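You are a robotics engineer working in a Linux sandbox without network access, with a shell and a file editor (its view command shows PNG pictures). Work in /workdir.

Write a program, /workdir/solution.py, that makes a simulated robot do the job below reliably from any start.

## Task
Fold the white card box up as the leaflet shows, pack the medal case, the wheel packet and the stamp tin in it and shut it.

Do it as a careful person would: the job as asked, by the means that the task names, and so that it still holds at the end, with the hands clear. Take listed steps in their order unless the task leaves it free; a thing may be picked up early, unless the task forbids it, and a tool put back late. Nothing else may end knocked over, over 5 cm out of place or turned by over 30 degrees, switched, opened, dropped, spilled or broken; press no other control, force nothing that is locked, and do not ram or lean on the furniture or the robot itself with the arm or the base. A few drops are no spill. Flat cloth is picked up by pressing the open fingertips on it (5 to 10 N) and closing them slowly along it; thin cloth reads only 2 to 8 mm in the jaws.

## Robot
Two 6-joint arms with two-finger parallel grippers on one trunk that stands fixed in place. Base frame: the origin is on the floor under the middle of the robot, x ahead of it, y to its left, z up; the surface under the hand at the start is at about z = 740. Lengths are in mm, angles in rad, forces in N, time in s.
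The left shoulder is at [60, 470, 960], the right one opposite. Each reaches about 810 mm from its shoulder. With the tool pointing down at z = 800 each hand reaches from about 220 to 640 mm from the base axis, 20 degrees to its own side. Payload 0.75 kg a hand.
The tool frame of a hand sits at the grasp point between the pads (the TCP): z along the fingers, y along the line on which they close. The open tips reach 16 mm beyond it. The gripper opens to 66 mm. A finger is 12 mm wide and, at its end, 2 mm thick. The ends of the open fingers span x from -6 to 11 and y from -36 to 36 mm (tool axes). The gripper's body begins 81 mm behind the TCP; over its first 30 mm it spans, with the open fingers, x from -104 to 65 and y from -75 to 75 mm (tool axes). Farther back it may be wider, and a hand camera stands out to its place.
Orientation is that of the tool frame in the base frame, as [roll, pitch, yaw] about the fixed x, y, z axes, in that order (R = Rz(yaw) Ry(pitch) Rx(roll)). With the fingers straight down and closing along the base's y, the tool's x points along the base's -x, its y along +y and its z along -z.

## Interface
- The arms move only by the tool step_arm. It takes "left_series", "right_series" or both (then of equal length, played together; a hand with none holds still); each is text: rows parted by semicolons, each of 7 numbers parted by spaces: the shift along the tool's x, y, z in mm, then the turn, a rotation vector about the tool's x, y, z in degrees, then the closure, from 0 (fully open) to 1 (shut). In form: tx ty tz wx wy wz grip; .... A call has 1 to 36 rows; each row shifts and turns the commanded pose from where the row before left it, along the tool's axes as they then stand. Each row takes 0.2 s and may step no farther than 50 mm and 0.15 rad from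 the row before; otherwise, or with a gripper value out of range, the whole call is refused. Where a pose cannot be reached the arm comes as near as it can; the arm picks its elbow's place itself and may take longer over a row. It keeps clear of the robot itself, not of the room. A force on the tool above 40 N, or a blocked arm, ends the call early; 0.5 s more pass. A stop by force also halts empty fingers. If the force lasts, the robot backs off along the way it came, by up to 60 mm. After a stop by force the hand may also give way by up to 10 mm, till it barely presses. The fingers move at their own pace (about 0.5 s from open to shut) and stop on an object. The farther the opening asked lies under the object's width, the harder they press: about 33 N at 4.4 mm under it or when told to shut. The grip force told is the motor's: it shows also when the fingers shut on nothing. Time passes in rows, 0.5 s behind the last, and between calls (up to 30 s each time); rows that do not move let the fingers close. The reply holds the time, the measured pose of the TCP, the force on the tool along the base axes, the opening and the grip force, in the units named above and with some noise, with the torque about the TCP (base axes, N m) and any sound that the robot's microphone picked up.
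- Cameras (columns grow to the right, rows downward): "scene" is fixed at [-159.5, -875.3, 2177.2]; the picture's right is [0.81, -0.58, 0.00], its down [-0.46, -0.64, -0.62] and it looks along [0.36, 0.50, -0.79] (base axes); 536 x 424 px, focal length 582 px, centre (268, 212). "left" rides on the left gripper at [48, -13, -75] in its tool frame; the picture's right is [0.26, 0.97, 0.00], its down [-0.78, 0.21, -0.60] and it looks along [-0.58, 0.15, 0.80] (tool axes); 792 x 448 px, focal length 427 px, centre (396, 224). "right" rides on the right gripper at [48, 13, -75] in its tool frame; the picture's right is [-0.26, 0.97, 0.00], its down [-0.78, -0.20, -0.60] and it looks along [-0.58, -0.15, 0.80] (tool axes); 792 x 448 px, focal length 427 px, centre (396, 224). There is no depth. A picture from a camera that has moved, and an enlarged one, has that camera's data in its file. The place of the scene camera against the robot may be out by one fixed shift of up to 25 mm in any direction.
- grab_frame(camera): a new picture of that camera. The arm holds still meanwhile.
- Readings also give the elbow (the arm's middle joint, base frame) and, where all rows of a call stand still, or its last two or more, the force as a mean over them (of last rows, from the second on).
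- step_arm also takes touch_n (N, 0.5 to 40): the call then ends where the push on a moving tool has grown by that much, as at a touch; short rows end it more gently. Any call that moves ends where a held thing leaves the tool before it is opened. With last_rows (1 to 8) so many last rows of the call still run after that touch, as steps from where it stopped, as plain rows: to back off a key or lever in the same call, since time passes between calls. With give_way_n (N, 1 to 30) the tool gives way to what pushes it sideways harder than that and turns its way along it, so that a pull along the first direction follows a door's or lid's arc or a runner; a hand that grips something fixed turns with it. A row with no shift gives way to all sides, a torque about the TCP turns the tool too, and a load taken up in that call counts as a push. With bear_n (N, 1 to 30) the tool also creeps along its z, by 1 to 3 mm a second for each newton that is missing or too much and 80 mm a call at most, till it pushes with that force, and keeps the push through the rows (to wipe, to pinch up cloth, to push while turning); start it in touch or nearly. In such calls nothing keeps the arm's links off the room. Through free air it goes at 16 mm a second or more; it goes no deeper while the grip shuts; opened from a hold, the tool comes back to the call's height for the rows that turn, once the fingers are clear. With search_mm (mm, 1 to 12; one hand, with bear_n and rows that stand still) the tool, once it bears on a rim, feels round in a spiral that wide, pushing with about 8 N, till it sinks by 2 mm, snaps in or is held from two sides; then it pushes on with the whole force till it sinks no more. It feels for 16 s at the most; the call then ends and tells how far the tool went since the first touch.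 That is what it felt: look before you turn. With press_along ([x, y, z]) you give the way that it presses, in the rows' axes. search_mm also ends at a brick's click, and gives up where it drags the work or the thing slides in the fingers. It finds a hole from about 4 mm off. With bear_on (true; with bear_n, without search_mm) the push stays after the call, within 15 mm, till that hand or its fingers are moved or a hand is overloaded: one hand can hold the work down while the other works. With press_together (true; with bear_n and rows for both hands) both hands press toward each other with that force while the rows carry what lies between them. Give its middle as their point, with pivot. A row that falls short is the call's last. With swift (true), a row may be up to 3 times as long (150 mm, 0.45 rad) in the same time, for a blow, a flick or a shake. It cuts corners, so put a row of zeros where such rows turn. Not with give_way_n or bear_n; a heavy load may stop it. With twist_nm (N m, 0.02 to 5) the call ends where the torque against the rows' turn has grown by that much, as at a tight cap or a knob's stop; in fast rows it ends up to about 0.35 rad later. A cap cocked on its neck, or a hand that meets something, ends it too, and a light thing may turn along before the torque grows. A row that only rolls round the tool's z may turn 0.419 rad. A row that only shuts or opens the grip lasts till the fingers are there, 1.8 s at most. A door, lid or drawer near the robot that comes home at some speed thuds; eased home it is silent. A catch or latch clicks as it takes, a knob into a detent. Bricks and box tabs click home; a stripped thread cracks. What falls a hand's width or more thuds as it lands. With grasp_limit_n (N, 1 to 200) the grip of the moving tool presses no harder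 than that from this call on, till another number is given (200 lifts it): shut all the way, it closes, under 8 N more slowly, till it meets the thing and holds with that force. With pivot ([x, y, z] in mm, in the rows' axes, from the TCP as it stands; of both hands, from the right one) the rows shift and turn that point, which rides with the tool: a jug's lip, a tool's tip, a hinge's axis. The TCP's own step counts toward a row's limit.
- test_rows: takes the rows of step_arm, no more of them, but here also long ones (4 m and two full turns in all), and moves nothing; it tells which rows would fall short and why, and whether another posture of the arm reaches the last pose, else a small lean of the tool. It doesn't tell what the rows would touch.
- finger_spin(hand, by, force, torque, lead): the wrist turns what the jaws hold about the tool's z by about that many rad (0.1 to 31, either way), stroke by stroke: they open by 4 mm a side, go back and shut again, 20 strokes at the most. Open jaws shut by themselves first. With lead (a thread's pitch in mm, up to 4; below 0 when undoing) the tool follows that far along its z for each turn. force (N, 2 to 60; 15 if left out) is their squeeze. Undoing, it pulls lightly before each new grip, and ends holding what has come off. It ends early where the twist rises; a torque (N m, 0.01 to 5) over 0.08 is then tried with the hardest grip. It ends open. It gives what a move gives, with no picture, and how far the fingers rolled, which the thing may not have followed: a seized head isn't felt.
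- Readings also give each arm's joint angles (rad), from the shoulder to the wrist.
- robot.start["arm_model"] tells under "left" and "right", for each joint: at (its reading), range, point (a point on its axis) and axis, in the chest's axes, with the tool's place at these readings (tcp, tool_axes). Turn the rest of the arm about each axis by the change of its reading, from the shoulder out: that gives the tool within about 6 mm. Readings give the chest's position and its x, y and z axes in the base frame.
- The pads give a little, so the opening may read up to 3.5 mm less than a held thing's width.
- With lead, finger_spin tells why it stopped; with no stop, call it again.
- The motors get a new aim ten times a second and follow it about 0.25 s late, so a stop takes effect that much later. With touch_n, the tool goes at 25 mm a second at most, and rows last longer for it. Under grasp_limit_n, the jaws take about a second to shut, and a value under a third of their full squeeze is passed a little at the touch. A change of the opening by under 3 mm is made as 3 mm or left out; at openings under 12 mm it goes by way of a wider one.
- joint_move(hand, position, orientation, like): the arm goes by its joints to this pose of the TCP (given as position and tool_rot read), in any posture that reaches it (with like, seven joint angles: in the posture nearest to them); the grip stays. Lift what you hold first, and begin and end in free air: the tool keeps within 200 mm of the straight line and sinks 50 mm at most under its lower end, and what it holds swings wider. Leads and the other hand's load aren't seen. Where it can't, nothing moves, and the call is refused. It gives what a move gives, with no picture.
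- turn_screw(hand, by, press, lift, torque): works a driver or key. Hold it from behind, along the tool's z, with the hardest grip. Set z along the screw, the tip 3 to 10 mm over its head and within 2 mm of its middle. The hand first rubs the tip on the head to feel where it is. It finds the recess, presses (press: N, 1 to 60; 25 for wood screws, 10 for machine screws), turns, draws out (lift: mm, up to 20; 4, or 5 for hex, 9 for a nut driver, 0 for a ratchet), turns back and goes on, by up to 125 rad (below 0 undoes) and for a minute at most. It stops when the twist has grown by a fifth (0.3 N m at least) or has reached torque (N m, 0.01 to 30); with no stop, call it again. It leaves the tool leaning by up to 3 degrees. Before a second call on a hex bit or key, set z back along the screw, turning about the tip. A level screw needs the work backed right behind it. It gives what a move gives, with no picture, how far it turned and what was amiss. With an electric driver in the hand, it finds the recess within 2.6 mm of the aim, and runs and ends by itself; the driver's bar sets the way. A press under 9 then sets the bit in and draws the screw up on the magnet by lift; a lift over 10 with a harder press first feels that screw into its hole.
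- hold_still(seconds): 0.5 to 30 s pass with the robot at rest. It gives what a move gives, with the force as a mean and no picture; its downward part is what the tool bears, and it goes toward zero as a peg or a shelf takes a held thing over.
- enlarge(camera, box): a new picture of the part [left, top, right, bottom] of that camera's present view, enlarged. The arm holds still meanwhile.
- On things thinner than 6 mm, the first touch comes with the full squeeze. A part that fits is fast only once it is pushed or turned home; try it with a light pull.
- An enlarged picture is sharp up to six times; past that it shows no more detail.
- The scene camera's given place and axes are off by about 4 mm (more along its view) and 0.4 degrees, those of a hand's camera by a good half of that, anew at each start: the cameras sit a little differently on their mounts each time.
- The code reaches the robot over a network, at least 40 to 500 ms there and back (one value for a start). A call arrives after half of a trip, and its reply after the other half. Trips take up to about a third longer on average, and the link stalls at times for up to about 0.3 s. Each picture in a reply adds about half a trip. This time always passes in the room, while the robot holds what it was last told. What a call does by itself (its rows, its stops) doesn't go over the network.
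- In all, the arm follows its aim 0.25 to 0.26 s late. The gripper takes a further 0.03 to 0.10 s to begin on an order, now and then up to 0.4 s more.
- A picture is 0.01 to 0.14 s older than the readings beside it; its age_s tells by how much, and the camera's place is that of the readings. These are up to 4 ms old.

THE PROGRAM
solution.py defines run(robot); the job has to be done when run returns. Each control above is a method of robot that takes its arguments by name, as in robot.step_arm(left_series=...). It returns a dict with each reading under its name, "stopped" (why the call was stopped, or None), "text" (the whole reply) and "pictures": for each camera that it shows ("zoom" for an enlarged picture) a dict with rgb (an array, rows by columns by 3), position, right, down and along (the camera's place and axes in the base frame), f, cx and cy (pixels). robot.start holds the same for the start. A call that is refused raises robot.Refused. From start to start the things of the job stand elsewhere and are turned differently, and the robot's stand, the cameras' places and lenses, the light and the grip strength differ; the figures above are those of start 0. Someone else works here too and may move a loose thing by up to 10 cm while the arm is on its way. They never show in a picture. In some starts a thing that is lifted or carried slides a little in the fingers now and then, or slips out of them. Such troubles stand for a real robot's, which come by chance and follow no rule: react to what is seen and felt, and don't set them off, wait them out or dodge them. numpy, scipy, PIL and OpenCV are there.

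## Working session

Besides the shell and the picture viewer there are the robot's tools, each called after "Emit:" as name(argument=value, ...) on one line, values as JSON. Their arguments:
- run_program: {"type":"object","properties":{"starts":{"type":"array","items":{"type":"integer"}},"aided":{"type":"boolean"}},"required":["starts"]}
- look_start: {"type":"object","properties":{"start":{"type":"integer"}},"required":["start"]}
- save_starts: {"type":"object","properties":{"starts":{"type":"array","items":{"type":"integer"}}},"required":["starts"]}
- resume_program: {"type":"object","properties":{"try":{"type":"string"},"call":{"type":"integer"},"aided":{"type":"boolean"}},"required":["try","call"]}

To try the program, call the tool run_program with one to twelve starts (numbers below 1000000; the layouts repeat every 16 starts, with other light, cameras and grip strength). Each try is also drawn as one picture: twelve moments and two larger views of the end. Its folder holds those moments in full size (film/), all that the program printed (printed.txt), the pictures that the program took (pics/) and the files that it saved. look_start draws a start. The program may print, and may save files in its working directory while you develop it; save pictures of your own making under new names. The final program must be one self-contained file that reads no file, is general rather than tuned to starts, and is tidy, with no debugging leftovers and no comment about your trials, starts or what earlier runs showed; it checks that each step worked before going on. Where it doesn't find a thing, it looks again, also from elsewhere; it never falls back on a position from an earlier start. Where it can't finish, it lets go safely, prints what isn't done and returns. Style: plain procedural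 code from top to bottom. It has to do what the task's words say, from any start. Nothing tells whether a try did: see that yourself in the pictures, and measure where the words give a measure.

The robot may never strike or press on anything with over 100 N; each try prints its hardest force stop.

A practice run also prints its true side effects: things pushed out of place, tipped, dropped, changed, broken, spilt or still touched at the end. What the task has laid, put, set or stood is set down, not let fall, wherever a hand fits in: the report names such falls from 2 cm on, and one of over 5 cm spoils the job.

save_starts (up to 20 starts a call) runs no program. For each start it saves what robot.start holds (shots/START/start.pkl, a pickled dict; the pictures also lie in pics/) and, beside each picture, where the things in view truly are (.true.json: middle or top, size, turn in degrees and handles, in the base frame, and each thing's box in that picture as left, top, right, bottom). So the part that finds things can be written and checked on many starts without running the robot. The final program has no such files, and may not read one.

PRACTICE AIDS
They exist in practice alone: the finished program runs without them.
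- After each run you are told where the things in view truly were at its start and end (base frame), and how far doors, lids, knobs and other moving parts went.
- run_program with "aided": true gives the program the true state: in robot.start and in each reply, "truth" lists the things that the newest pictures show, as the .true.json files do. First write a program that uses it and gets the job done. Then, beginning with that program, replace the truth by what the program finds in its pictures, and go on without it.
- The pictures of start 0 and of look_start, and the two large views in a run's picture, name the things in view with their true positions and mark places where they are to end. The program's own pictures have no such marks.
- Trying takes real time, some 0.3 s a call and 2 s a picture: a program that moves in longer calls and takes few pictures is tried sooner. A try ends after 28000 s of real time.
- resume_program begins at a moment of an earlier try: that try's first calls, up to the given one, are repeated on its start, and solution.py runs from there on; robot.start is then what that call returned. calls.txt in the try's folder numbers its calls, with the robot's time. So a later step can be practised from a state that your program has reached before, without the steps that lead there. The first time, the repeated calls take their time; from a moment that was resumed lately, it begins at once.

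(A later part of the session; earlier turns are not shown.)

Emit:
run_program(starts=[15], aided=true)

```text
start 15: the program ran to its end; ended at 118 s after 50 calls; force stops 0; side effects: none; picture: runs/006_start15/film.png
truly, at the start (base frame, mm): white card box middle [417.0, 15.0, 741.0], turned 21.0 degrees; medal case middle [570.0, -329.0, 750.0], turned -107.0 degrees; white card box inside top [416.0, 17.0, 743.0], turned 21.0 degrees; wheel packet middle [283.0, 394.0, 750.0], turned -119.0 degrees; stamp tin middle [459.0, -278.0, 749.0], turned -36.0 degrees; white card box back wall middle [379.0, 114.0, 741.0], turned to -0.0 degrees (shut 90.0, open 0.0); white card box left back ear middle [276.0, 73.0, 741.0], turned to 0.0 degrees (shut 90.0, open 0.0); white card box left front ear middle [353.0, -125.0, 741.0], turned to -0.0 degrees (shut 90.0, open 0.0); white card box lid middle [342.0, 207.0, 741.0], turned to 0.0 degrees (shut 90.0, open 0.0); white card box left lid wing middle [248.0, 174.0, 741.0], turned to 0.0 degrees (shut 90.0, open 0.0); white card box left side middle [314.0, -25.0, 741.0], turned to 0.0 degrees (shut 90.0, open 0.0); white card box front wall middle [455.0, -83.0, 741.0], turned to -0.0 degrees (shut 90.0, open 0.0); white card box right back ear middle [482.0, 153.0, 741.0], turned to 0.0 degrees (shut 90.0, open 0.0); white card box wall top middle [465.0, -109.0, 741.0], turned to -0.0 degrees (shut 90.0, open 0.0); white card box inner wall middle [475.0, -134.0, 741.0], turned to 0.0 degrees (shut 90.0, open 0.0); white card box right lid wing middle [435.0, 247.0, 741.0], turned to 0.0 degrees (shut 90.0, open 0.0)
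truly, at the end (base frame, mm): white card box middle [417.0, 15.0, 741.0], turned 21.0 degrees; medal case middle [570.0, -329.0, 750.0], turned -107.0 degrees; white card box inside top [416.0, 17.0, 743.0], turned 21.0 degrees; wheel packet middle [283.0, 394.0, 750.0], turned -119.0 degrees; stamp tin middle [459.0, -278.0, 749.0], turned -36.0 degrees; white card box lid flap middle [308.0, 297.0, 741.0], turned to 0.0 degrees (shut 90.0, open 0.0); white card box right lid wing middle [435.0, 247.0, 741.0], turned to 0.0 degrees (shut 90.0, open 0.0); white card box lid middle [342.0, 207.0, 741.0], turned to 0.0 degrees (shut 90.0, open 0.0); white card box left lid wing middle [248.0, 174.0, 741.0], turned to 0.0 degrees (shut 90.0, open 0.0); white card box left front ear middle [353.0, -125.0, 741.0], turned to -0.0 degrees (shut 90.0, open 0.0); white card box right back ear middle [482.0, 153.0, 741.0], turned to 0.0 degrees (shut 90.0, open 0.0); white card box back wall middle [379.0, 114.0, 741.0], turned to -0.0 degrees (shut 90.0, open 0.0); white card box inner wall middle [475.0, -134.0, 741.0], turned to 0.0 degrees (shut 90.0, open 0.0)
truly, parts that move: white card box back wall turns from 90 (shut) to 0 (open) degrees: -0 at the start, -0 to -0 on the way, -0 at the end; white card box left back ear turns from 90 (shut) to 0 (open) degrees: 0 at the start, 0 to 0 on the way, 0 at the end; white card box left front ear turns from 90 (shut) to 0 (open) degrees: -0 at the start, -0 to -0 on the way, -0 at the end; white card box lid turns from 90 (shut) to 0 (open) degrees: 0 at the start, 0 to 0 on the way, 0 at the end; white card box left lid wing turns from 90 (shut) to 0 (open) degrees: 0 at the start, 0 to 0 on the way, 0 at the end; white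 card box left side turns from 90 (shut) to 0 (open) degrees: 0 at the start, 0 to 0 on the way, 0 at the end; white card box front wall turns from 90 (shut) to 0 (open) degrees: -0 at the start, -0 to -0 on the way, -0 at the end; white card box right back ear turns from 90 (shut) to 0 (open) degrees: 0 at the start, 0 to 0 on the way, 0 at the end
blank [416.37  16.52   0.37] 0.8598393650775926
left 462 [0.23 0.26]
left 225 [0.22 0.27 0.24]
left 214 [0.22 0.27 0.24 0.27]
left 146 [0.22 0.27 0.29 0.31 0.29]
left 181 [0.22 0.29 0.35 0.33 0.28 0.32]
left 254 [0.22 0.3  0.37 0.32 0.28 0.31 0.25]
left 220 [0.22 0.36 0.35 0.33 0.28 0.33 0.23 0.36]
right 418 [0.22 0.36 0.35 0.33 0.28 0.33 0.23 0.36 0.23]
right 260 [0.22 0.36 0.35 0.33 0.28 0.33 0.23 0.36 0.25 0.27]
right 118 [0.22 0.37 0.36 0.33 0.29 0.33 0.24 0.35 0.34 0.34 0.33]
right 314 [0.23 0.4  0.39 0.33 0.3  0.33 0.26 0.35 0.29 0.4  0.44 0.4 ]
right 306 [0.23 0.43 0.4  0.34 0.3  0.33 0.27 0.35 0.28 0.4  0.4  0.43 0.3 ]
right 245 [0.23 0.46 0.41 0.35 0.31 0.34 0.28 0.35 0.26 0.42 0.37 0.45 0.33 0.38]
right 244 [0.23 0.48 0.42 0.35 0.31 0.34 0.29 0.35 0.29 0.41 0.37 0.47 0.31 0.33 0.36]
box [419.02  10.15] 20.253104032102158
scene [  4.78   0.18 -12.34] [-0.01 -0.01 -0.42]
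left [-3.29  0.66  1.26] [-0.13  0.32 -0.01  0.64  0.32 -0.58  0.29 -1.61  6.12]
right [2.07 0.34 2.34] [ 0.03  0.1  -0.   -1.8  -0.32  0.37  2.17  1.5  -1.85]
saved cal 118.0
[cal] t=118 box [417, 15, 741] 21 tilt 0
```

```bash
cd /workdir/dev; sed -i "s/    print('box', state\['box'\]\[:2\], np.degrees(state\['box'\]\[2\]))/    state['ties'] = ties\n&/" d_motion.py; ./mk.sh x1.py
```

```text
(no output)
```

Emit:
run_program(starts=[15,9,3], aided=true)

```text
start 15: the program ran to its end; ended at 121 s after 50 calls; force stops 0; side effects: none; picture: runs/007_start15/film.png
truly, at the start (base frame, mm): white card box middle [417.0, 15.0, 741.0], turned 21.0 degrees; medal case middle [570.0, -329.0, 750.0], turned -107.0 degrees; white card box inside top [416.0, 17.0, 743.0], turned 21.0 degrees; wheel packet middle [283.0, 394.0, 750.0], turned -119.0 degrees; stamp tin middle [459.0, -278.0, 749.0], turned -36.0 degrees; white card box back wall middle [379.0, 114.0, 741.0], turned to -0.0 degrees (shut 90.0, open 0.0); white card box left back ear middle [276.0, 73.0, 741.0], turned to 0.0 degrees (shut 90.0, open 0.0); white card box left front ear middle [353.0, -125.0, 741.0], turned to -0.0 degrees (shut 90.0, open 0.0); white card box lid middle [342.0, 207.0, 741.0], turned to 0.0 degrees (shut 90.0, open 0.0); white card box left lid wing middle [248.0, 174.0, 741.0], turned to 0.0 degrees (shut 90.0, open 0.0); white card box left side middle [314.0, -25.0, 741.0], turned to 0.0 degrees (shut 90.0, open 0.0); white card box front wall middle [455.0, -83.0, 741.0], turned to -0.0 degrees (shut 90.0, open 0.0); white card box right back ear middle [482.0, 153.0, 741.0], turned to 0.0 degrees (shut 90.0, open 0.0); white card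 box wall top middle [465.0, -109.0, 741.0], turned to -0.0 degrees (shut 90.0, open 0.0); white card box inner wall middle [475.0, -134.0, 741.0], turned to 0.0 degrees (shut 90.0, open 0.0); white card box right lid wing middle [435.0, 247.0, 741.0], turned to 0.0 degrees (shut 90.0, open 0.0)
truly, at the end (base frame, mm): white card box middle [417.0, 15.0, 741.0], turned 21.0 degrees; medal case middle [570.0, -329.0, 750.0], turned -107.0 degrees; white card box inside top [416.0, 17.0, 743.0], turned 21.0 degrees; wheel packet middle [283.0, 394.0, 750.0], turned -119.0 degrees; stamp tin middle [459.0, -278.0, 749.0], turned -36.0 degrees; white card box lid flap middle [308.0, 297.0, 741.0], turned to 0.0 degrees (shut 90.0, open 0.0); white card box right lid wing middle [435.0, 247.0, 741.0], turned to 0.0 degrees (shut 90.0, open 0.0); white card box lid middle [342.0, 207.0, 741.0], turned to 0.0 degrees (shut 90.0, open 0.0); white card box left lid wing middle [248.0, 174.0, 741.0], turned to 0.0 degrees (shut 90.0, open 0.0); white card box left front ear middle [353.0, -125.0, 741.0], turned to -0.0 degrees (shut 90.0, open 0.0); white card box right back ear middle [482.0, 153.0, 741.0], turned to 0.0 degrees (shut 90.0, open 0.0); white card box back wall middle [379.0, 114.0, 741.0], turned to -0.0 degrees (shut 90.0, open 0.0); white card box inner wall middle [475.0, -134.0, 741.0], turned to 0.0 degrees (shut 90.0, open 0.0)
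truly, parts that move: white card box back wall turns from 90 (shut) to 0 (open) degrees: -0 at the start, -0 to -0 on the way, -0 at the end; white card box left back ear turns from 90 (shut) to 0 (open) degrees: 0 at the start, 0 to 0 on the way, 0 at the end; white card box left front ear turns from 90 (shut) to 0 (open) degrees: -0 at the start, -0 to -0 on the way, -0 at the end; white card box lid turns from 90 (shut) to 0 (open) degrees: 0 at the start, 0 to 0 on the way, 0 at the end; white card box left lid wing turns from 90 (shut) to 0 (open) degrees: 0 at the start, 0 to 0 on the way, 0 at the end; white card box left side turns from 90 (shut) to 0 (open) degrees: 0 at the start, 0 to 0 on the way, 0 at the end; white card box front wall turns from 90 (shut) to 0 (open) degrees: -0 at the start, -0 to -0 on the way, -0 at the end; white card box right back ear turns from 90 (shut) to 0 (open) degrees: 0 at the start, 0 to 0 on the way, 0 at the end
blank [416.37  16.52   0.37] 0.8598563768417073
left 460 [0.23 0.27]
left 222 [0.22 0.27 0.25]
left 213 [0.22 0.29 0.25 0.26]
left 146 [0.22 0.27 0.28 0.26 0.28]
left 183 [0.22 0.32 0.36 0.27 0.3  0.37]
left 255 [0.22 0.33 0.37 0.27 0.29 0.37 0.25]
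left 219 [0.22 0.41 0.34 0.32 0.31 0.41 0.22 0.38]
right 419 [0.22 0.42 0.35 0.32 0.31 0.41 0.22 0.38 0.23]
right 261 [0.23 0.42 0.35 0.32 0.31 0.41 0.22 0.38 0.23 0.26]
right 117 [0.23 0.42 0.35 0.32 0.3  0.42 0.23 0.37 0.32 0.32 0.35]
right 223 [0.23 0.44 0.36 0.32 0.3  0.42 0.24 0.37 0.35 0.37 0.34 0.34]
right 292 [0.23 0.46 0.37 0.32 0.3  0.43 0.25 0.37 0.39 0.41 0.34 0.36 0.39]
right 338 [0.23 0.47 0.38 0.33 0.3  0.43 0.26 0.37 0.37 0.4  0.31 0.47 0.46 0.36]
right 244 [0.23 0.51 0.39 0.34 0.29 0.44 0.28 0.37 0.35 0.41 0.33 0.46 0.43 0.36 0.37]
box [418.17  10.27] 20.2589970490648
scene [  4.08   0.18 -12.25] [-0.   -0.01 -0.41]
left [-3.02  1.13  0.98] [-0.05  0.3  -0.01  0.71  0.33 -0.54  0.27 -1.6   6.17]
right [2.47 0.54 2.09] [ 0.07  0.05 -0.   -1.76 -0.3   0.42  2.21  1.49 -1.84]
saved cal 121.4
[cal] t=121 box [417, 15, 741] 21 tilt 0

start 9: the program crashed; ended at 67 s after 30 calls; force stops 0; side effects: none; picture: runs/007_start9/film.png
truly, at the start (base frame, mm): white card box middle [392.0, 58.0, 741.0], turned -157.0 degrees; medal case middle [289.0, -206.0, 750.0], turned -75.0 degrees; white card box inside top [393.0, 57.0, 743.0], turned -157.0 degrees; wheel packet middle [321.0, 336.0, 750.0], turned 149.0 degrees; stamp tin middle [478.0, -373.0, 749.0], turned -79.0 degrees; white card box front wall middle [351.0, 156.0, 741.0], turned to -0.0 degrees (shut 90.0, open 0.0); white card box wall top middle [340.0, 181.0, 741.0], turned to -0.0 degrees (shut 90.0, open 0.0); white card box left front ear middle [451.0, 201.0, 741.0], turned to -0.0 degrees (shut 90.0, open 0.0); white card box inner wall middle [329.0, 206.0, 741.0], turned to 0.0 degrees (shut 90.0, open 0.0); white card box left side middle [494.0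, 102.0, 741.0], turned to 0.0 degrees (shut 90.0, open 0.0); white card box right front ear middle [248.0, 114.0, 741.0], turned to -0.0 degrees (shut 90.0, open 0.0); white card box right side middle [290.0, 15.0, 741.0], turned to 0.0 degrees (shut 90.0, open 0.0); white card box right lid wing middle [382.0, -174.0, 741.0], turned to 0.0 degrees (shut 90.0, open 0.0); white card box back wall middle [434.0, -39.0, 741.0], turned to -0.0 degrees (shut 90.0, open 0.0); white card box left back ear middle [535.0, 5.0, 741.0], turned to 0.0 degrees (shut 90.0, open 0.0); white card box right back ear middle [332.0, -82.0, 741.0], turned to 0.0 degrees (shut 90.0, open 0.0)
truly, at the end (base frame, mm): white card box middle [392.0, 58.0, 741.0], turned -157.0 degrees; medal case middle [289.0, -206.0, 750.0], turned -75.0 degrees; white card box inside top [393.0, 57.0, 743.0], turned -157.0 degrees; wheel packet middle [321.0, 336.0, 750.0], turned 149.0 degrees; stamp tin middle [478.0, -373.0, 749.0], turned -79.0 degrees; white card box right lid wing middle [382.0, -174.0, 741.0], turned to 0.0 degrees (shut 90.0, open 0.0); white card box lid flap middle [511.0, -220.0, 741.0], turned to 0.0 degrees (shut 90.0, open 0.0); white card box lid middle [473.0, -131.0, 741.0], turned to 0.0 degrees (shut 90.0, open 0.0); white card box right back ear middle [332.0, -82.0, 741.0], turned to 0.0 degrees (shut 90.0, open 0.0); white card box inner wall middle [329.0, 206.0, 741.0], turned to 0.0 degrees (shut 90.0, open 0.0); white card box left lid wing middle [567.0, -95.0, 741.0], turned to 0.0 degrees (shut 90.0, open 0.0); white card box back wall middle [434.0, -39.0, 741.0], turned to -0.0 degrees (shut 90.0, open 0.0); white card box wall top middle [340.0, 181.0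, 741.0], turned to -0.0 degrees (shut 90.0, open 0.0); white card box left front ear middle [451.0, 201.0, 741.0], turned to -0.0 degrees (shut 90.0, open 0.0); white card box front wall middle [351.0, 156.0, 741.0], turned to -0.0 degrees (shut 90.0, open 0.0); white card box right side middle [290.0, 15.0, 741.0], turned to 0.0 degrees (shut 90.0, open 0.0)
truly, parts that move: white card box front wall turns from 90 (shut) to 0 (open) degrees: -0 at the start, -0 to -0 on the way, -0 at the end; white card box wall top turns from 90 (shut) to 0 (open) degrees: -0 at the start, -0 to -0 on the way, -0 at the end; white card box left front ear turns from 90 (shut) to 0 (open) degrees: -0 at the start, -0 to -0 on the way, -0 at the end; white card box inner wall turns from 90 (shut) to 0 (open) degrees: 0 at the start, 0 to 0 on the way, 0 at the end; white card box left side turns from 90 (shut) to 0 (open) degrees: 0 at the start, 0 to 0 on the way, 0 at the end; white card box right front ear turns from 90 (shut) to 0 (open) degrees: -0 at the start, -0 to -0 on the way, -0 at the end; white card box right side turns from 90 (shut) to 0 (open) degrees: 0 at the start, 0 to 0 on the way, 0 at the end; white card box right lid wing turns from 90 (shut) to 0 (open) degrees: 0 at the start, 0 to 0 on the way, 0 at the end
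blank [384.34  58.12  -2.72] 0.5693358763540166
left 420 [0.22 0.22]
left 217 [0.22 0.22 0.25]
left 201 [0.22 0.22 0.25 0.34]
left 140 [0.22 0.23 0.26 0.34 0.34]
left 263 [0.22 0.26 0.31 0.34 0.4  0.36]
left 218 [0.22 0.31 0.45 0.36 0.36 0.38 0.34]
left 391 [0.22 0.33 0.46 0.37 0.37 0.39 0.31 0.33]
right 447 [0.22 0.33 0.46 0.37 0.37 0.39 0.31 0.33 0.28]
Traceback (most recent call last):
  File "solution.py", line 554, in run
    begin(robot); calibrate(); save('cal'); say('cal')
                  ~~~~~~~~~^^
  File "solution.py", line 506, in calibrate
    play({hand: swing_path(hand, goal)})
    ~~~~^^^^^^^^^^^^^^^^^^^^^^^^^^^^^^^^
  File "solution.py", line 401, in play
    state['reply'] = state['robot'].step_arm(**series, **options)
                     ~~~~~~~~~~~~~~~~~~~~~~~^^^^^^^^^^^^^^^^^^^^^
Refused: row 1 steps farther than a row can; nothing moved

start 3: the program ran to its end; ended at 104 s after 48 calls; force stops 0; side effects: none; picture: runs/007_start3/film.png
truly, at the start (base frame, mm): white card box middle [440.0, -101.0, 741.0], turned -5.0 degrees; medal case middle [295.0, -312.0, 750.0], turned 61.0 degrees; white card box inside top [440.0, -99.0, 743.0], turned -5.0 degrees; wheel packet middle [620.0, 256.0, 750.0], turned -31.0 degrees; stamp tin middle [438.0, -396.0, 749.0], turned 29.0 degrees; white card box left back ear middle [338.0, 13.0, 741.0], turned to 0.0 degrees (shut 90.0, open 0.0); white card box left lid wing middle [357.0, 116.0, 741.0], turned to 0.0 degrees (shut 90.0, open 0.0); white card box back wall middle [448.0, 5.0, 741.0], turned to -0.0 degrees (shut 90.0, open 0.0); white card box left side middle [329.0, -92.0, 741.0], turned to 0.0 degrees (shut 90.0, open 0.0); white card box lid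 middle [457.0, 105.0, 741.0], turned to 0.0 degrees (shut 90.0, open 0.0); white card box inner wall middle [427.0, -260.0, 741.0], turned to 0.0 degrees (shut 90.0, open 0.0); white card box wall top middle [429.0, -234.0, 741.0], turned to -0.0 degrees (shut 90.0, open 0.0); white card box front wall middle [431.0, -206.0, 741.0], turned to -0.0 degrees (shut 90.0, open 0.0); white card box lid flap middle [464.0, 200.0, 741.0], turned to 0.0 degrees (shut 90.0, open 0.0); white card box right back ear middle [558.0, -5.0, 741.0], turned to 0.0 degrees (shut 90.0, open 0.0); white card box right lid wing middle [557.0, 100.0, 741.0], turned to 0.0 degrees (shut 90.0, open 0.0)
truly, at the end (base frame, mm): white card box middle [440.0, -101.0, 741.0], turned -5.0 degrees; white card box inside top [440.0, -99.0, 743.0], turned -5.0 degrees; wheel packet middle [620.0, 256.0, 750.0], turned -31.0 degrees; stamp tin middle [438.0, -396.0, 749.0], turned 29.0 degrees; white card box inner wall middle [427.0, -260.0, 741.0], turned to 0.0 degrees (shut 90.0, open 0.0); white card box wall top middle [429.0, -234.0, 741.0], turned to -0.0 degrees (shut 90.0, open 0.0); white card box left front ear middle [321.0, -199.0, 741.0], turned to -0.0 degrees (shut 90.0, open 0.0); white card box front wall middle [431.0, -206.0, 741.0], turned to -0.0 degrees (shut 90.0, open 0.0); white card box lid flap middle [464.0, 200.0, 741.0], turned to 0.0 degrees (shut 90.0, open 0.0); white card box right front ear middle [541.0, -217.0, 741.0], turned to -0.0 degrees (shut 90.0, open 0.0); white card box left lid wing middle [357.0, 116.0, 741.0], turned to 0.0 degrees (shut 90.0, open 0.0)
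truly, parts that move: white card box left back ear turns from 90 (shut) to 0 (open) degrees: 0 at the start, 0 to 0 on the way, 0 at the end; white card box left lid wing turns from 90 (shut) to 0 (open) degrees: 0 at the start, 0 to 0 on the way, 0 at the end; white card box back wall turns from 90 (shut) to 0 (open) degrees: -0 at the start, -0 to -0 on the way, -0 at the end; white card box left side turns from 90 (shut) to 0 (open) degrees: 0 at the start, 0 to 0 on the way, 0 at the end; white card box lid turns from 90 (shut) to 0 (open) degrees: 0 at the start, 0 to 0 on the way, 0 at the end; white card box inner wall turns from 90 (shut) to 0 (open) degrees: 0 at the start, 0 to 0 on the way, 0 at the end; white card box wall top turns from 90 (shut) to 0 (open) degrees: -0 at the start, -0 to -0 on the way, -0 at the end; white card box front wall turns from 90 (shut) to 0 (open) degrees: -0 at the start, -0 to -0 on the way, -0 at the end
blank [ 440.89 -107.63   -0.1 ] 0.5016702001617261
left 469 [0.24 0.29]
left 342 [0.24 0.3  0.24]
left 199 [0.24 0.3  0.28 0.27]
left 268 [0.24 0.31 0.31 0.26 0.28]
left 390 [0.24 0.33 0.3  0.28 0.3  0.3 ]
left 358 [0.24 0.34 0.3  0.31 0.31 0.28 0.29]
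left 306 [0.24 0.33 0.29 0.32 0.31 0.29 0.29 0.29]
right 308 [0.24 0.33 0.29 0.32 0.31 0.29 0.29 0.3  0.18]
right 243 [0.24 0.33 0.29 0.32 0.31 0.29 0.29 0.29 0.19 0.25]
right 175 [0.24 0.33 0.29 0.32 0.32 0.29 0.29 0.29 0.24 0.28 0.34]
right 220 [0.24 0.34 0.29 0.34 0.36 0.28 0.28 0.3  0.36 0.37 0.42 0.34]
right 230 [0.24 0.34 0.29 0.33 0.35 0.28 0.28 0.3  0.37 0.41 0.38 0.33 0.32]
right 302 [0.24 0.36 0.29 0.35 0.38 0.27 0.28 0.31 0.45 0.36 0.43 0.37 0.33 0.38]
right 218 [0.24 0.37 0.29 0.36 0.4  0.27 0.28 0.32 0.4  0.36 0.48 0.38 0.37 0.37 0.41]
box [ 438.8  -100.45] -4.745067942895178
scene [ -2.49  -1.87 -10.62] [-0.12  0.14  0.16]
left [ 2.62 -1.52  0.7 ] [ 0.24  0.01  0.01  1.15  0.25 -0.2  -2.9   0.   -0.84]
right [ 3.54  0.54 -0.81] [-0.06 -0.04  0.    0.64  0.39 -0.55 -1.45  0.73  0.97]
saved cal 104.3
[cal] t=104 box [440, -101, 741] -5 tilt 0
```

```bash
cd /workdir/dev; cat > cal3.py <<'E'
from L import *
import sys
def fk2(h,q,g):
    s=SIDE[h]
    R=rot(g[3:6]*[1,1,0])@rot_z(-s*q[0])@rot_y(q[1]); p=shoulder(h)+g[:3]+R@vec(60,0,300)*(1+g[6]/306)
    R=R@rot_y(q[2]-np.pi/2); p=p+(FORE+g[7])*R[:,0]
    R=R@rot_x(-s*q[3])@rot_y(q[4])@rot_x(-s*q[5]); return p+WRIST*R[:,0],R@rot_y(np.pi/2)
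def grav(q):
    a=q[1]+.197; b=q[1]+q[2]; c=b+q[4]*np.cos(q[3])
    t4=0.6*np.sin(c); t2=3.3*np.sin(b)+t4; return np.array([0,5.5*np.sin(a)+t2,t2,0,t4,0])
for run in sys.argv[1:]:
  S=pickle.load(open(f'/workdir/runs/{run}/state_cal.pkl','rb')); ties=S['ties']
  for name in ['none','base','tilt','link','scale','bias','f','sag','base+bias+scale','base+link+bias+scale+sag+f+tilt']:
    u=lambda k: float(k in name)
    G=np.r_[[3*u('base')]*3,[.005*u('tilt')]*3,[2*u('link')]*2,[.002*u('sag')]*3,.005*u('f')]
    scale=np.r_[50,50,.2,SCENE_SPREAD,ERROR_SPREAD,ERROR_SPREAD,G,G,.01*u('scale'),.01*u('scale'),1*u('bias'),1*u('bias')]
    def mis(x):
        x=x*scale; R,o=box_frame(S['box']+x[:3]); out=[]
        for t in ties:
            n=t['name']
            if n=='scene': cam=view_camera(t,x[3:9])
            else:
                e=x[9:21] if n=='left' else x[21:33]; g=x[33:45] if n=='left' else x[45:57]
                p,T=fk2(n,t['joints']+e[6:]+grav(t['joints'])*[0,g[8],g[9],0,g[10]*3,0],g); cam=(p+T@(t['place']+e[:3]),T@rot(e[3:6])@t['axes'],t['lens'][0]*(1+g[11]))+t['lens'][1:]
            idx=t.setdefault('idx',None)
            if idx is None: idx=t['idx']=np.array([np.argmin(np.abs(EDGE_PLACE[:,:2]-p[:2]).sum(1)) for p in t['points']])
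            P=t['points']*[1+x[57],1+x[58],1]+EDGE_NORMAL[idx]*x[60]
            out.append(((project(cam,P@R.T+o)-t['uv'])*t['normals']).sum(1)+x[59])
        return out
    r=least_squares(lambda x:np.concatenate([m*np.sqrt(40/len(m))*2 for m in mis(x)]+[x]),np.zeros(len(scale)),loss='soft_l1'); x=r.x*scale
    print(run,name,'cost %.1f'%r.cost,'box',(S['box']+x[:3])*[1,1,57.3],'scene',x[3:6],'camz',x[[11,23]],'scale',x[57:59]*100,'bias',x[59:])
    if name in('base','link','sag','f','tilt') or len(name)>20: print('      ',x[33:45]*[1,1,1,57,57,57,1,1,57,57,57,100],x[45:57]*[1,1,1,57,57,57,1,1,57,57,57,100])
E
python3 cal3.py 007_start15 007_start3
```

```text
007_start15 none cost 167.9 box [418.23  10.27  20.25] scene [  3.44   1.52 -12.58] camz [0.91 2.2 ] scale [0. 0.] bias [0. 0.]
007_start15 base cost 129.3 box [417.15  11.01  20.5 ] scene [  2.55   0.52 -12.55] camz [1.2  2.22] scale [0. 0.] bias [0. 0.]
       [-1.35  0.82 -1.32  0.    0.    0.   -0.    0.   -0.   -0.   -0.   -0.  ] [ 1.22 -0.85  1.89  0.    0.    0.    0.    0.    0.    0.    0.    0.  ]
007_start15 tilt cost 151.3 box [418.57  10.61  20.3 ] scene [  3.79   1.48 -12.59] camz [0.84 1.43] scale [0. 0.] bias [0. 0.]
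       [-0.   -0.   -0.   -0.03  0.12  0.   -0.    0.    0.   -0.    0.    0.  ] [ 0.    0.    0.    0.24 -0.27  0.    0.    0.    0.    0.    0.    0.  ]
007_start15 link cost 124.5 box [417.07   8.37  20.22] scene [  2.31   0.11 -12.53] camz [1.8  1.04] scale [0. 0.] bias [0. 0.]
       [ 0.   -0.    0.   -0.   -0.   -0.    0.51  0.42  0.    0.    0.   -0.  ] [ 0.    0.   -0.   -0.    0.    0.   -0.91 -1.89  0.    0.    0.    0.  ]
007_start15 scale cost 161.2 box [418.36  10.27  20.25] scene [  0.12   0.12 -13.55] camz [0.52 1.9 ] scale [0.15 0.02] bias [0. 0.]
007_start15 bias cost 148.2 box [418.32  10.28  20.25] scene [  2.81   1.38 -12.25] camz [0.61 1.96] scale [0. 0.] bias [-0.08  0.2 ]
007_start15 f cost 164.6 box [418.22  10.34  20.25] scene [  3.43   1.61 -12.58] camz [1.51 2.04] scale [0. 0.] bias [0. 0.]
       [-0.   -0.    0.    0.    0.    0.    0.    0.    0.    0.    0.   -0.35] [0.   0.   0.   0.   0.   0.   0.   0.   0.   0.   0.   0.13]
007_start15 sag cost 125.5 box [417.82   9.13  20.22] scene [  3.03   0.74 -12.56] camz [1.46 1.41] scale [0. 0.] bias [0. 0.]
       [-0.    0.   -0.    0.   -0.    0.    0.    0.   -0.   -0.14  0.01 -0.  ] [-0.   -0.   -0.   -0.    0.   -0.    0.    0.    0.04  0.09 -0.05  0.  ]
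007_start15 base+bias+scale cost 98.7 box [417.43  11.11  20.5 ] scene [ -1.77  -0.98 -10.74] camz [0.27 1.58] scale [0.3  0.19] bias [-0.04  0.16]
007_start15 base+link+bias+scale+sag+f+tilt cost 77.2 box [416.9   11.51  20.53] scene [ -0.52  -0.32 -12.3 ] camz [0.75 0.4 ] scale [0.1  0.03] bias [0.01 0.13]
       [-1.18  1.1  -2.13 -0.01  0.04 -0.    0.05 -0.9  -0.01 -0.18 -0.04 -0.17] [ 1.21 -1.09 -0.49  0.22 -0.12 -0.    0.23  0.17  0.02  0.11 -0.05  0.44]
007_start3 none cost 150.3 box [ 438.78 -100.42   -4.74] scene [ -2.63  -1.82 -11.42] camz [ 0.65 -0.84] scale [0. 0.] bias [0. 0.]
007_start3 base cost 127.4 box [ 439.66 -100.3    -4.77] scene [ -1.03  -1.58 -11.42] camz [ 0.51 -0.95] scale [0. 0.] bias [0. 0.]
       [ 0.22 -0.74 -0.21 -0.    0.    0.   -0.   -0.   -0.    0.    0.    0.  ] [-0.18  0.8  -1.42  0.    0.    0.    0.    0.    0.    0.    0.    0.  ]
007_start3 tilt cost 119.2 box [ 438.24 -100.76   -4.79] scene [ -2.11  -1.97 -11.42] camz [ 0.95 -0.23] scale [0. 0.] bias [0. 0.]
       [-0.    0.    0.    0.09  0.04 -0.    0.   -0.   -0.    0.    0.    0.  ] [ 0.    0.    0.   -0.16  0.45  0.    0.    0.    0.    0.    0.    0.  ]
007_start3 link cost 125.3 box [440.39 -99.78  -4.68] scene [ -2.48  -1.43 -11.42] camz [ 0.96 -0.15] scale [0. 0.] bias [0. 0.]
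       [ 0.   -0.   -0.   -0.    0.    0.    0.66  0.14  0.   -0.   -0.   -0.  ] [ 0.    0.   -0.    0.    0.   -0.    0.5   1.14  0.    0.    0.    0.  ]
007_start3 scale cost 149.1 box [ 438.76 -100.47   -4.76] scene [ -2.56  -2.39 -11.15] camz [ 0.75 -0.86] scale [-0.01 -0.05] bias [0. 0.]
007_start3 bias cost 140.8 box [ 438.8  -100.45   -4.75] scene [ -2.92  -0.86 -10.26] camz [ 0.59 -0.89] scale [0. 0.] bias [0.11 0.01]
007_start3 f cost 148.9 box [ 438.82 -100.46   -4.75] scene [ -2.46  -1.83 -11.42] camz [ 0.47 -1.14] scale [0. 0.] bias [0. 0.]
       [ 0.   -0.    0.    0.    0.   -0.   -0.    0.    0.    0.    0.    0.11] [0.   0.   0.   0.   0.   0.   0.   0.   0.   0.   0.   0.24]
007_start3 sag cost 118.1 box [439.55 -99.54  -4.67] scene [ -3.46  -1.21 -11.42] camz [ 0.41 -0.58] scale [0. 0.] bias [0. 0.]
       [-0.    0.   -0.   -0.   -0.   -0.   -0.    0.   -0.01  0.03 -0.05  0.  ] [-0.   -0.    0.    0.   -0.   -0.   -0.   -0.   -0.04  0.03  0.01  0.  ]
007_start3 base+bias+scale cost 114.2 box [ 439.74 -100.34   -4.8 ] scene [ -0.85  -2.74 -11.01] camz [ 0.85 -0.84] scale [-0.11 -0.17] bias [0.11 0.01]
007_start3 base+link+bias+scale+sag+f+tilt cost 80.6 box [ 439.59 -100.39   -4.77] scene [-2.09  0.42 -8.83] camz [0.59 0.03] scale [0.13 0.1 ] bias [-0.01  0.1 ]
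       [ 0.31 -0.89  0.51  0.15  0.15  0.    0.41 -0.38 -0.01 -0.01 -0.02 -0.02] [-0.23  0.87  1.06 -0.25  0.52 -0.    0.13  0.12 -0.02 -0.01  0.03  0.11]
```

```bash
cd /workdir/dev; python3 - <<'E'
import re
s=open('c_vision.py').read()
s=s.replace("view['joints'] + errors[6:])","view['joints'] + joint_error(view['joints'], errors))")
s=s.replace("def view_camera(",'''def joint_error(q, errors):
    """What to add to the joint readings: a fixed offset each, and a sag that grows with the load of the arm's weight."""
    wrist = 0.6 * np.sin(q[1] + q[2] + q[4] * np.cos(q[3]))
    elbow = 3.3 * np.sin(q[1] + q[2]) + wrist
    top = 5.5 * np.sin(q[1] + 0.2) + elbow
    return errors[6:12] + vec(0, errors[12] * (top - 7), errors[13] * (elbow - 3), 0, errors[14] * wrist, 0)


def view_camera(''')
s=s.replace("1.5, 1.5, 4.0])]","1.5, 1.5, 4.0, 0.1, 0.1, 0.3])]").replace("'left': x[9:21], 'right': x[21:]","'left': x[9:24], 'right': x[24:]")
open('c_vision.py','w').write(s)
s=open('d_motion.py').read()
s=s.replace("    return read_joints(hand) + state['errors'][hand][6:]","    q = read_joints(hand)\n    return q + joint_error(q, state['errors'][hand])")
s=s.replace("q - state['errors'][hand][6:] - lag","q - joint_error(q, state['errors'][hand]) - lag").replace("np.zeros(12)","np.zeros(15)")
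s=s.replace("""                print(hand, len(tie['uv']), np.round(adjust(ties), 2))
""","""                print(hand, len(tie['uv']), np.round(adjust(ties), 2))
                state['aim'] = {each: joints_now(each) for each in HANDS}
""")
s=s.replace("< 32 and np.trace(a[1].T @ b[1]) > 1 + 2 * np.cos(0.115)","< 30 and np.trace(a[1].T @ b[1]) > 1 + 2 * np.cos(0.11)")
open('d_motion.py','w').write(s)
E
cat > x2.py <<'E'
def run(robot):
    begin(robot); calibrate(); save('cal'); say('cal')
    out=[]
    h='left'
    for tip,head,tilt in [((420,40,830),-0.9,1.2),((420,40,830),-1.7,1.15),((440,150,830),-0.2,1.1)]:
      for roll in np.radians([-135,-90,-45,0,45,90,135]):
        R=rot_z(head)@rot_y(-tilt)@rot_z(roll)@axes(-UP,vec(0,1,0))
        q=inverse(h,vec(*tip)+[0,0,40],R)
        if q is None: print('no',head,roll); continue
        play({h:swing_path(h,q)}); state['reply']=robot.hold_still(seconds=.5)
        p,T=pose_now(h)
        uv=project(view_camera(state['scene']),(p-70*T[:,2])[None])[0]
        v=take_view('scene',[int(uv[0]-70),int(uv[1]-56),int(uv[0]+70),int(uv[1]+56)])
        out.append((p,T,view_camera(v),v['rgb'].astype('u1'))); say('p',h)
    pickle.dump(out,open('carve.pkl','wb'))
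E
./mk.sh x2.py
```

```text
(no output)
```

Emit:
run_program(starts=[15], aided=true)

```text
start 15: the program ran to its end; ended at 200 s after 89 calls; force stops 0; side effects: none; picture: runs/008_start15/film.png
truly, at the start (base frame, mm): white card box middle [417.0, 15.0, 741.0], turned 21.0 degrees; medal case middle [570.0, -329.0, 750.0], turned -107.0 degrees; white card box inside top [416.0, 17.0, 743.0], turned 21.0 degrees; wheel packet middle [283.0, 394.0, 750.0], turned -119.0 degrees; stamp tin middle [459.0, -278.0, 749.0], turned -36.0 degrees; white card box back wall middle [379.0, 114.0, 741.0], turned to -0.0 degrees (shut 90.0, open 0.0); white card box left back ear middle [276.0, 73.0, 741.0], turned to 0.0 degrees (shut 90.0, open 0.0); white card box left front ear middle [353.0, -125.0, 741.0], turned to -0.0 degrees (shut 90.0, open 0.0); white card box lid middle [342.0, 207.0, 741.0], turned to 0.0 degrees (shut 90.0, open 0.0); white card box left lid wing middle [248.0, 174.0, 741.0], turned to 0.0 degrees (shut 90.0, open 0.0); white card box left side middle [314.0, -25.0, 741.0], turned to 0.0 degrees (shut 90.0, open 0.0); white card box front wall middle [455.0, -83.0, 741.0], turned to -0.0 degrees (shut 90.0, open 0.0); white card box right back ear middle [482.0, 153.0, 741.0], turned to 0.0 degrees (shut 90.0, open 0.0); white card box wall top middle [465.0, -109.0, 741.0], turned to -0.0 degrees (shut 90.0, open 0.0); white card box inner wall middle [475.0, -134.0, 741.0], turned to 0.0 degrees (shut 90.0, open 0.0); white card box right lid wing middle [435.0, 247.0, 741.0], turned to 0.0 degrees (shut 90.0, open 0.0)
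truly, at the end (base frame, mm): white card box middle [417.0, 15.0, 741.0], turned 21.0 degrees; medal case middle [570.0, -329.0, 750.0], turned -107.0 degrees; white card box inside top [416.0, 17.0, 743.0], turned 21.0 degrees; wheel packet middle [283.0, 394.0, 750.0], turned -119.0 degrees; stamp tin middle [459.0, -278.0, 749.0], turned -36.0 degrees; white card box right back ear middle [482.0, 153.0, 741.0], turned to 0.0 degrees (shut 90.0, open 0.0); white card box back wall middle [379.0, 114.0, 741.0], turned to -0.0 degrees (shut 90.0, open 0.0); white card box right lid wing middle [435.0, 247.0, 741.0], turned to 0.0 degrees (shut 90.0, open 0.0); white card box lid middle [342.0, 207.0, 741.0], turned to 0.0 degrees (shut 90.0, open 0.0); white card box right side middle [520.0, 55.0, 741.0], turned to 0.0 degrees (shut 90.0, open 0.0); white card box left back ear middle [276.0, 73.0, 741.0], turned to 0.0 degrees (shut 90.0, open 0.0); white card box left lid wing middle [248.0, 174.0, 741.0], turned to 0.0 degrees (shut 90.0, open 0.0); white card box lid flap middle [308.0, 297.0, 741.0], turned to 0.0 degrees (shut 90.0, open 0.0); white card box left side middle [314.0, -25.0, 741.0], turned to 0.0 degrees (shut 90.0, open 0.0); white card box right front ear middle [559.0, -45.0, 741.0], turned to -0.0 degrees (shut 90.0, open 0.0); white card box front wall middle [455.0, -83.0, 741.0], turned to -0.0 degrees (shut 90.0, open 0.0)
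truly, parts that move: white card box back wall turns from 90 (shut) to 0 (open) degrees: -0 at the start, -0 to -0 on the way, -0 at the end; white card box left back ear turns from 90 (shut) to 0 (open) degrees: 0 at the start, 0 to 0 on the way, 0 at the end; white card box left front ear turns from 90 (shut) to 0 (open) degrees: -0 at the start, -0 to -0 on the way, -0 at the end; white card box lid turns from 90 (shut) to 0 (open) degrees: 0 at the start, 0 to 0 on the way, 0 at the end; white card box left lid wing turns from 90 (shut) to 0 (open) degrees: 0 at the start, 0 to 0 on the way, 0 at the end; white card box left side turns from 90 (shut) to 0 (open) degrees: 0 at the start, 0 to 0 on the way, 0 at the end; white card box front wall turns from 90 (shut) to 0 (open) degrees: -0 at the start, -0 to -0 on the way, -0 at the end; white card box right back ear turns from 90 (shut) to 0 (open) degrees: 0 at the start, 0 to 0 on the way, 0 at the end
6 0.35]
left 256 [0.22 0.31 0.37 0.3  0.25 0.34 0.25]
left 219 [0.22 0.35 0.36 0.3  0.26 0.37 0.25 0.29]
right 417 [0.22 0.35 0.36 0.3  0.26 0.37 0.25 0.29 0.23]
right 260 [0.22 0.35 0.37 0.3  0.26 0.37 0.25 0.29 0.23 0.27]
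right 115 [0.22 0.36 0.37 0.3  0.26 0.37 0.25 0.3  0.28 0.33 0.35]
right 223 [0.22 0.37 0.38 0.29 0.26 0.37 0.25 0.3  0.29 0.36 0.36 0.3 ]
right 291 [0.22 0.38 0.38 0.29 0.26 0.37 0.25 0.3  0.29 0.35 0.35 0.32 0.26]
right 336 [0.22 0.4  0.39 0.3  0.26 0.38 0.26 0.3  0.28 0.36 0.35 0.31 0.28 0.33]
right 246 [0.23 0.49 0.41 0.32 0.27 0.4  0.28 0.31 0.25 0.35 0.41 0.31 0.29 0.32 0.37]
box [417.91   9.55] 20.20934065626258
scene [  3.83  -0.1  -12.23] [-0.   -0.01 -0.46]
left [-2.95  0.88  1.74] [-0.07  0.27 -0.01  0.77  0.27 -0.56  0.27 -1.58  6.2  -0.01 -0.03  0.01]
right [2.51 0.49 1.72] [ 0.02  0.09 -0.   -1.78 -0.38  0.49  2.22  1.5  -1.84  0.03  0.16 -0.08]
saved cal 126.2
[cal] t=126 box [417, 15, 741] 21 tilt 0 
no -0.9 -2.356194490192345
no -0.9 -1.5707963267948966
no -0.9 -0.7853981633974483
no -0.9 0.0
no -0.9 0.7853981633974483
no -0.9 1.5707963267948966
no -0.9 2.356194490192345
[p] t=134 l tip [  6.9  12.3 136.4] err [ 1.1 -2.5 12.8] F [-5.  8.  4.] op 66| box [417, 15, 741] 21 tilt 0 
[p] t=138 l tip [  7.3  10.1 136.1] err [ 1.5 -4.6 12.4] F [-4.  5.  2.] op 66| box [417, 15, 741] 21 tilt 0 
no -1.7 -0.7853981633974483
[p] t=149 l tip [  7.2  10.3 133.9] err [ 1.3 -4.5 10.3] F [-2.  3.  2.] op 66| box [417, 15, 741] 21 tilt 0 
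[p] t=154 l tip [  6.8  10.1 134.7] err [ 1.  -4.7 11. ] F [-4.  5.  2.] op 66| box [417, 15, 741] 21 tilt 0 
[p] t=158 l tip [  8.5   8.3 136.5] err [ 2.6 -6.4 12.8] F [ 1. -0.  4.] op 66| box [417, 15, 741] 21 tilt 0 
[p] t=162 l tip [  7.7   8.6 136.1] err [ 1.9 -6.1 12.4] F [ 2. -3.  1.] op 66| box [417, 15, 741] 21 tilt 0 
[p] t=171 l tip [ 78.3 112.7 131.9] err [-3.1 -3.8  9. ] F [ 2. -9. -8.] op 66| box [417, 15, 741] 21 tilt 0 
[p] t=176 l tip [ 79.3 113.4 131.9] err [-2.1 -3.1  9. ] F [ 3. -6. -6.] op 66| box [417, 15, 741] 21 tilt 0 
[p] t=180 l tip [ 79.2 113.2 133.8] err [-2.2 -3.2 10.8] F [ 1. -6. -6.] op 66| box [417, 15, 741] 21 tilt 0 
[p] t=184 l tip [ 78.8 111.8 134.3] err [-2.6 -4.5 11.3] F [ 1. -7. -5.] op 66| box [417, 15, 741] 21 tilt 0 
no -0.2 0.7853981633974483
[p] t=196 l tip [ 79.4 114.2 132.8] err [-1.9 -2.3  9.9] F [-0. -3. -7.] op 66| box [417, 15, 741] 21 tilt 0 
[p] t=200 l tip [ 79.7 113.8 133.5] err [-1.7 -2.7 10.5] F [ 0. -3. -6.] op 66| box [417, 15, 741] 21 tilt 0
```

```bash
cd /workdir/dev; cat > carve.py <<'E'
from L import *
D=pickle.load(open('/workdir/runs/008_start15/carve.pkl','rb'))
ims=[]
for p,T,cam,rgb in D:
    im=rgb.copy()
    for pt in [(0,33,16),(0,-33,16),(0,0,0),(48,-13,-75),(0,0,-81)]:
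        u=project(cam,(p+T@vec(*pt))[None])[0]; cv2.circle(im,tuple(int(round(v)) for v in u),2,(255,0,0),-1)
    im=(255*(im/255.)**0.6).astype('u1')
    ims.append(cv2.resize(im,(480,384)))
while len(ims)%4: ims.append(ims[0]*0)
cv2.imwrite('/workdir/pics/a.png',np.vstack([np.hstack(ims[i:i+4]) for i in range(0,len(ims),4)])[...,::-1])
E
python3 carve.py
```

```text
(no output)
```

View /workdir/pics/a.png

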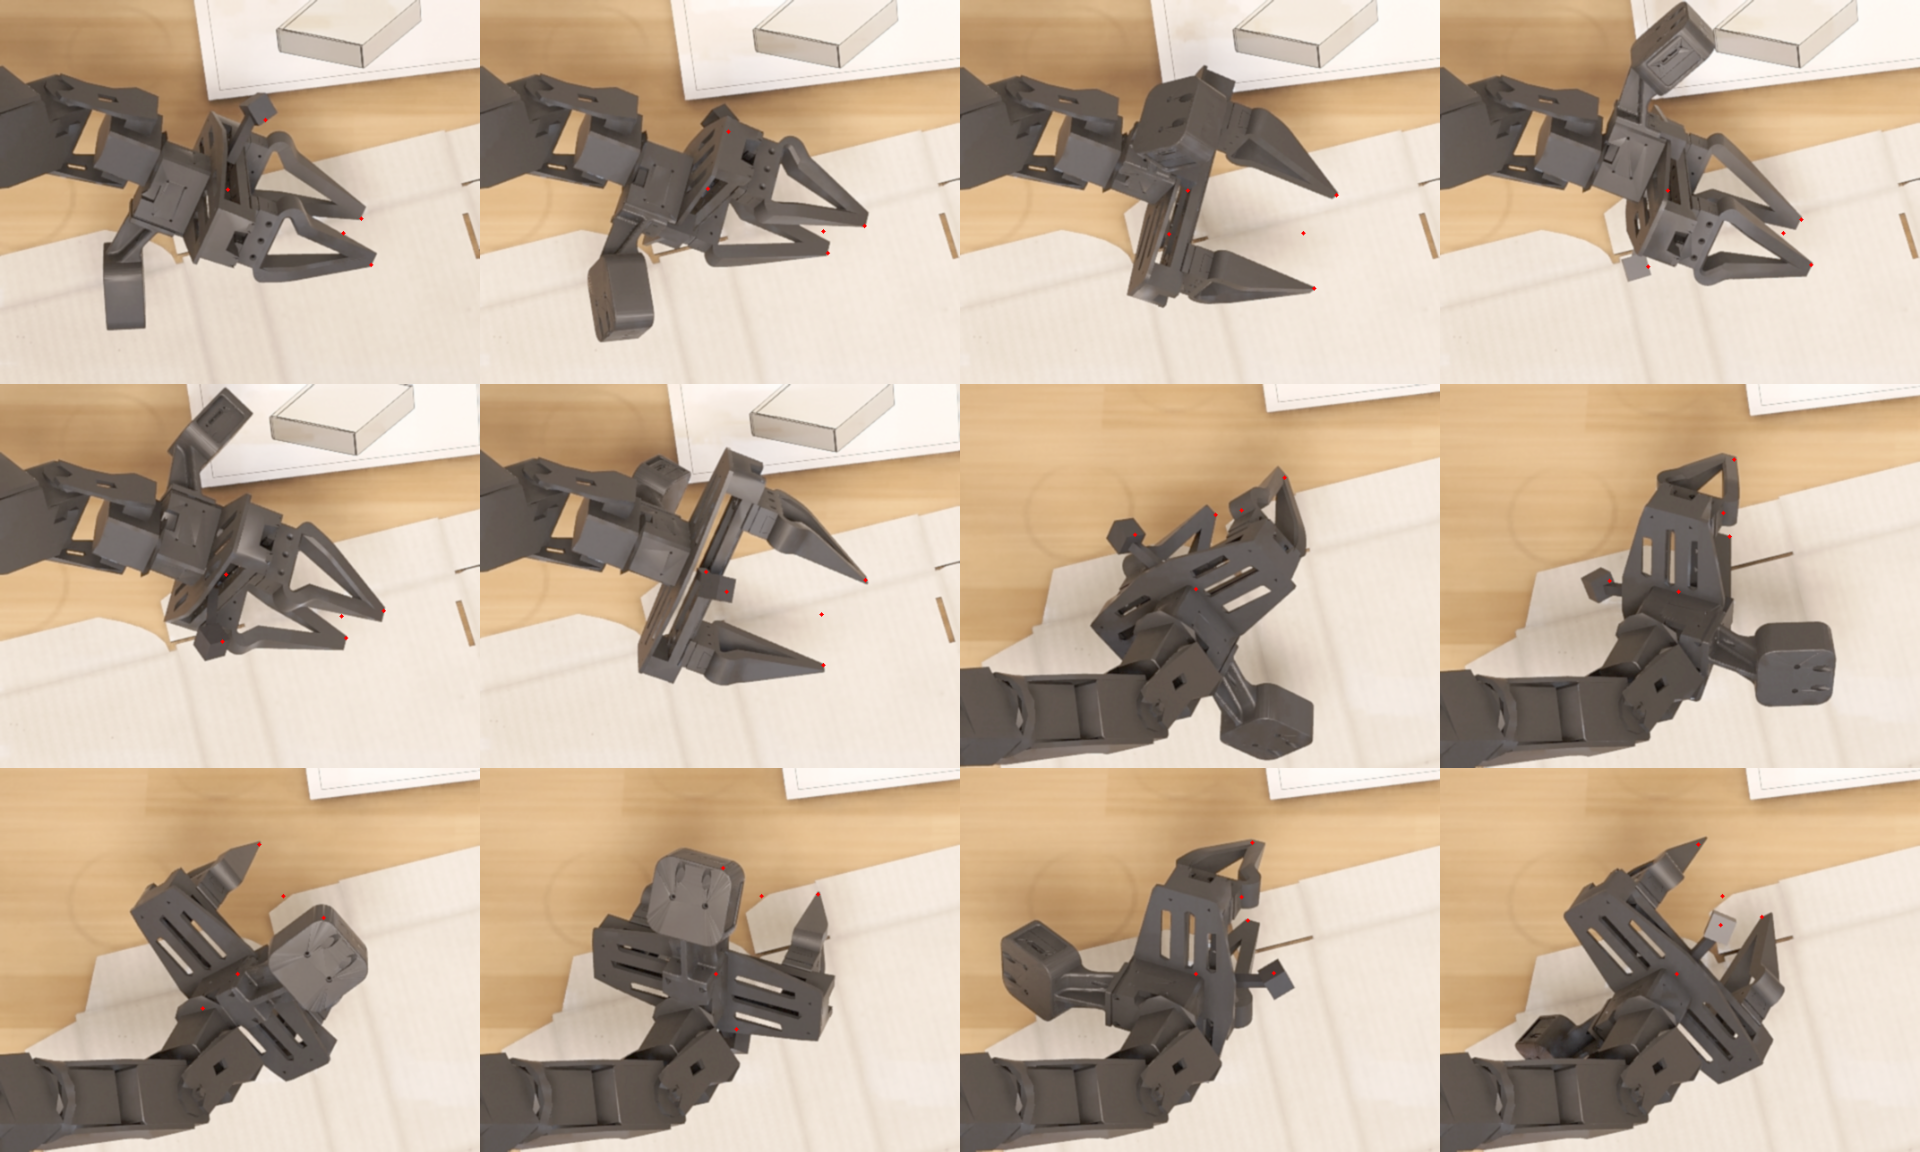

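```bash
cd /workdir/dev; cat > carve.py <<'E'
from L import *
D=pickle.load(open('/workdir/runs/008_start15/carve.pkl','rb'))
xs=np.arange(-135,80,1.5);ys=np.arange(-90,90,1.5);zs=np.arange(-190,24,1.5)
X,Y,Z=np.meshgrid(xs,ys,zs,indexing='ij'); P=np.stack([X,Y,Z],-1).reshape(len(xs)*len(ys),-1,3)
cnt=np.zeros(P.shape[:2])
for p,T,cam,rgb in D:
    m=((rgb[...,0]>135)).astype('f4'); m=cv2.erode(m,np.ones((3,3)))
    cnt+=sample(m,project(cam,P@T.T+p))>.5
V=(cnt<1).reshape(X.shape)
for z in list(range(16,-70,-6))+list(range(-74,-190,-8)):
    k=np.argmin(abs(zs-z)); s=V[:,:,k]; o=''
    for nm,m in (('+',ys>0),('-',ys<0)):
        i,j=np.nonzero(s&m[None])
        if len(i): o+=' %s x %.0f..%.0f y %.0f..%.0f'%(nm,xs[i].min(),xs[i].max(),ys[j].min(),ys[j].max())
    print(z,o)
im=np.hstack([V.sum(1).T,V.sum(0).T]); cv2.imwrite('/workdir/pics/a.png',cv2.resize(np.clip(255-(im>0)*80-im*4,0,255).astype('u1'),None,fx=4,fy=4,interpolation=0))
E
python3 carve.py
```

```text
16  + x -2..9 y 32..36 - x -2..8 y -34..-32
10  + x -3..10 y 32..40 - x -4..9 y -39..-32
4  + x -6..10 y 30..44 - x -6..10 y -42..-32
-2  + x -9..14 y 30..46 - x -9..12 y -45..-32
-8  + x -12..15 y 32..50 - x -12..14 y -48..-32
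-14  + x -14..15 y 33..51 - x -14..15 y -51..-32
-20  + x -16..16 y 30..52 - x -15..16 y -52..-32
-26  + x -20..20 y 30..56 - x -20..20 y -54..-34
-32  + x -21..22 y 33..57 - x -21..21 y -57..-34
-38  + x -22..22 y 34..62 - x -24..24 y -60..-34
-44  + x -24..27 y 36..63 - x -26..27 y -60..-36
-50  + x -27..28 y 36..62 - x -28..28 y -62..-36
-56  + x -38..27 y 18..69 - x -28..26 y -69..-34
-62  + x -40..39 y 10..72 - x -27..24 y -68..-30
-68  + x -34..34 y 2..75 - x -26..36 y -70..-2
-74  + x -33..36 y 2..76 - x -27..57 y -75..-2
-82  + x -38..36 y 2..80 - x -38..63 y -76..-2
-90  + x -39..40 y 2..78 - x -42..56 y -78..-2
-98  + x -108..28 y 2..74 - x -106..28 y -74..-2
-106  + x -111..16 y 2..33 - x -111..15 y -50..-2
-114  + x -112..14 y 2..30 - x -112..15 y -30..-2
-122  + x -106..14 y 2..33 - x -106..15 y -30..-2
-130  + x -92..18 y 2..32 - x -92..20 y -26..-2
-138  + x -51..16 y 2..46 - x -72..16 y -21..-2
-146  + x -21..18 y 2..18 - x -22..21 y -28..-2
-154  + x -22..18 y 2..18 - x -21..22 y -30..-2
-162  + x -26..18 y 2..18 - x -20..26 y -32..-2
-170 
-178  + x -27..21 y 3..14
-186  + x -32..24 y 2..27 - x -30..27 y -30..-2
```

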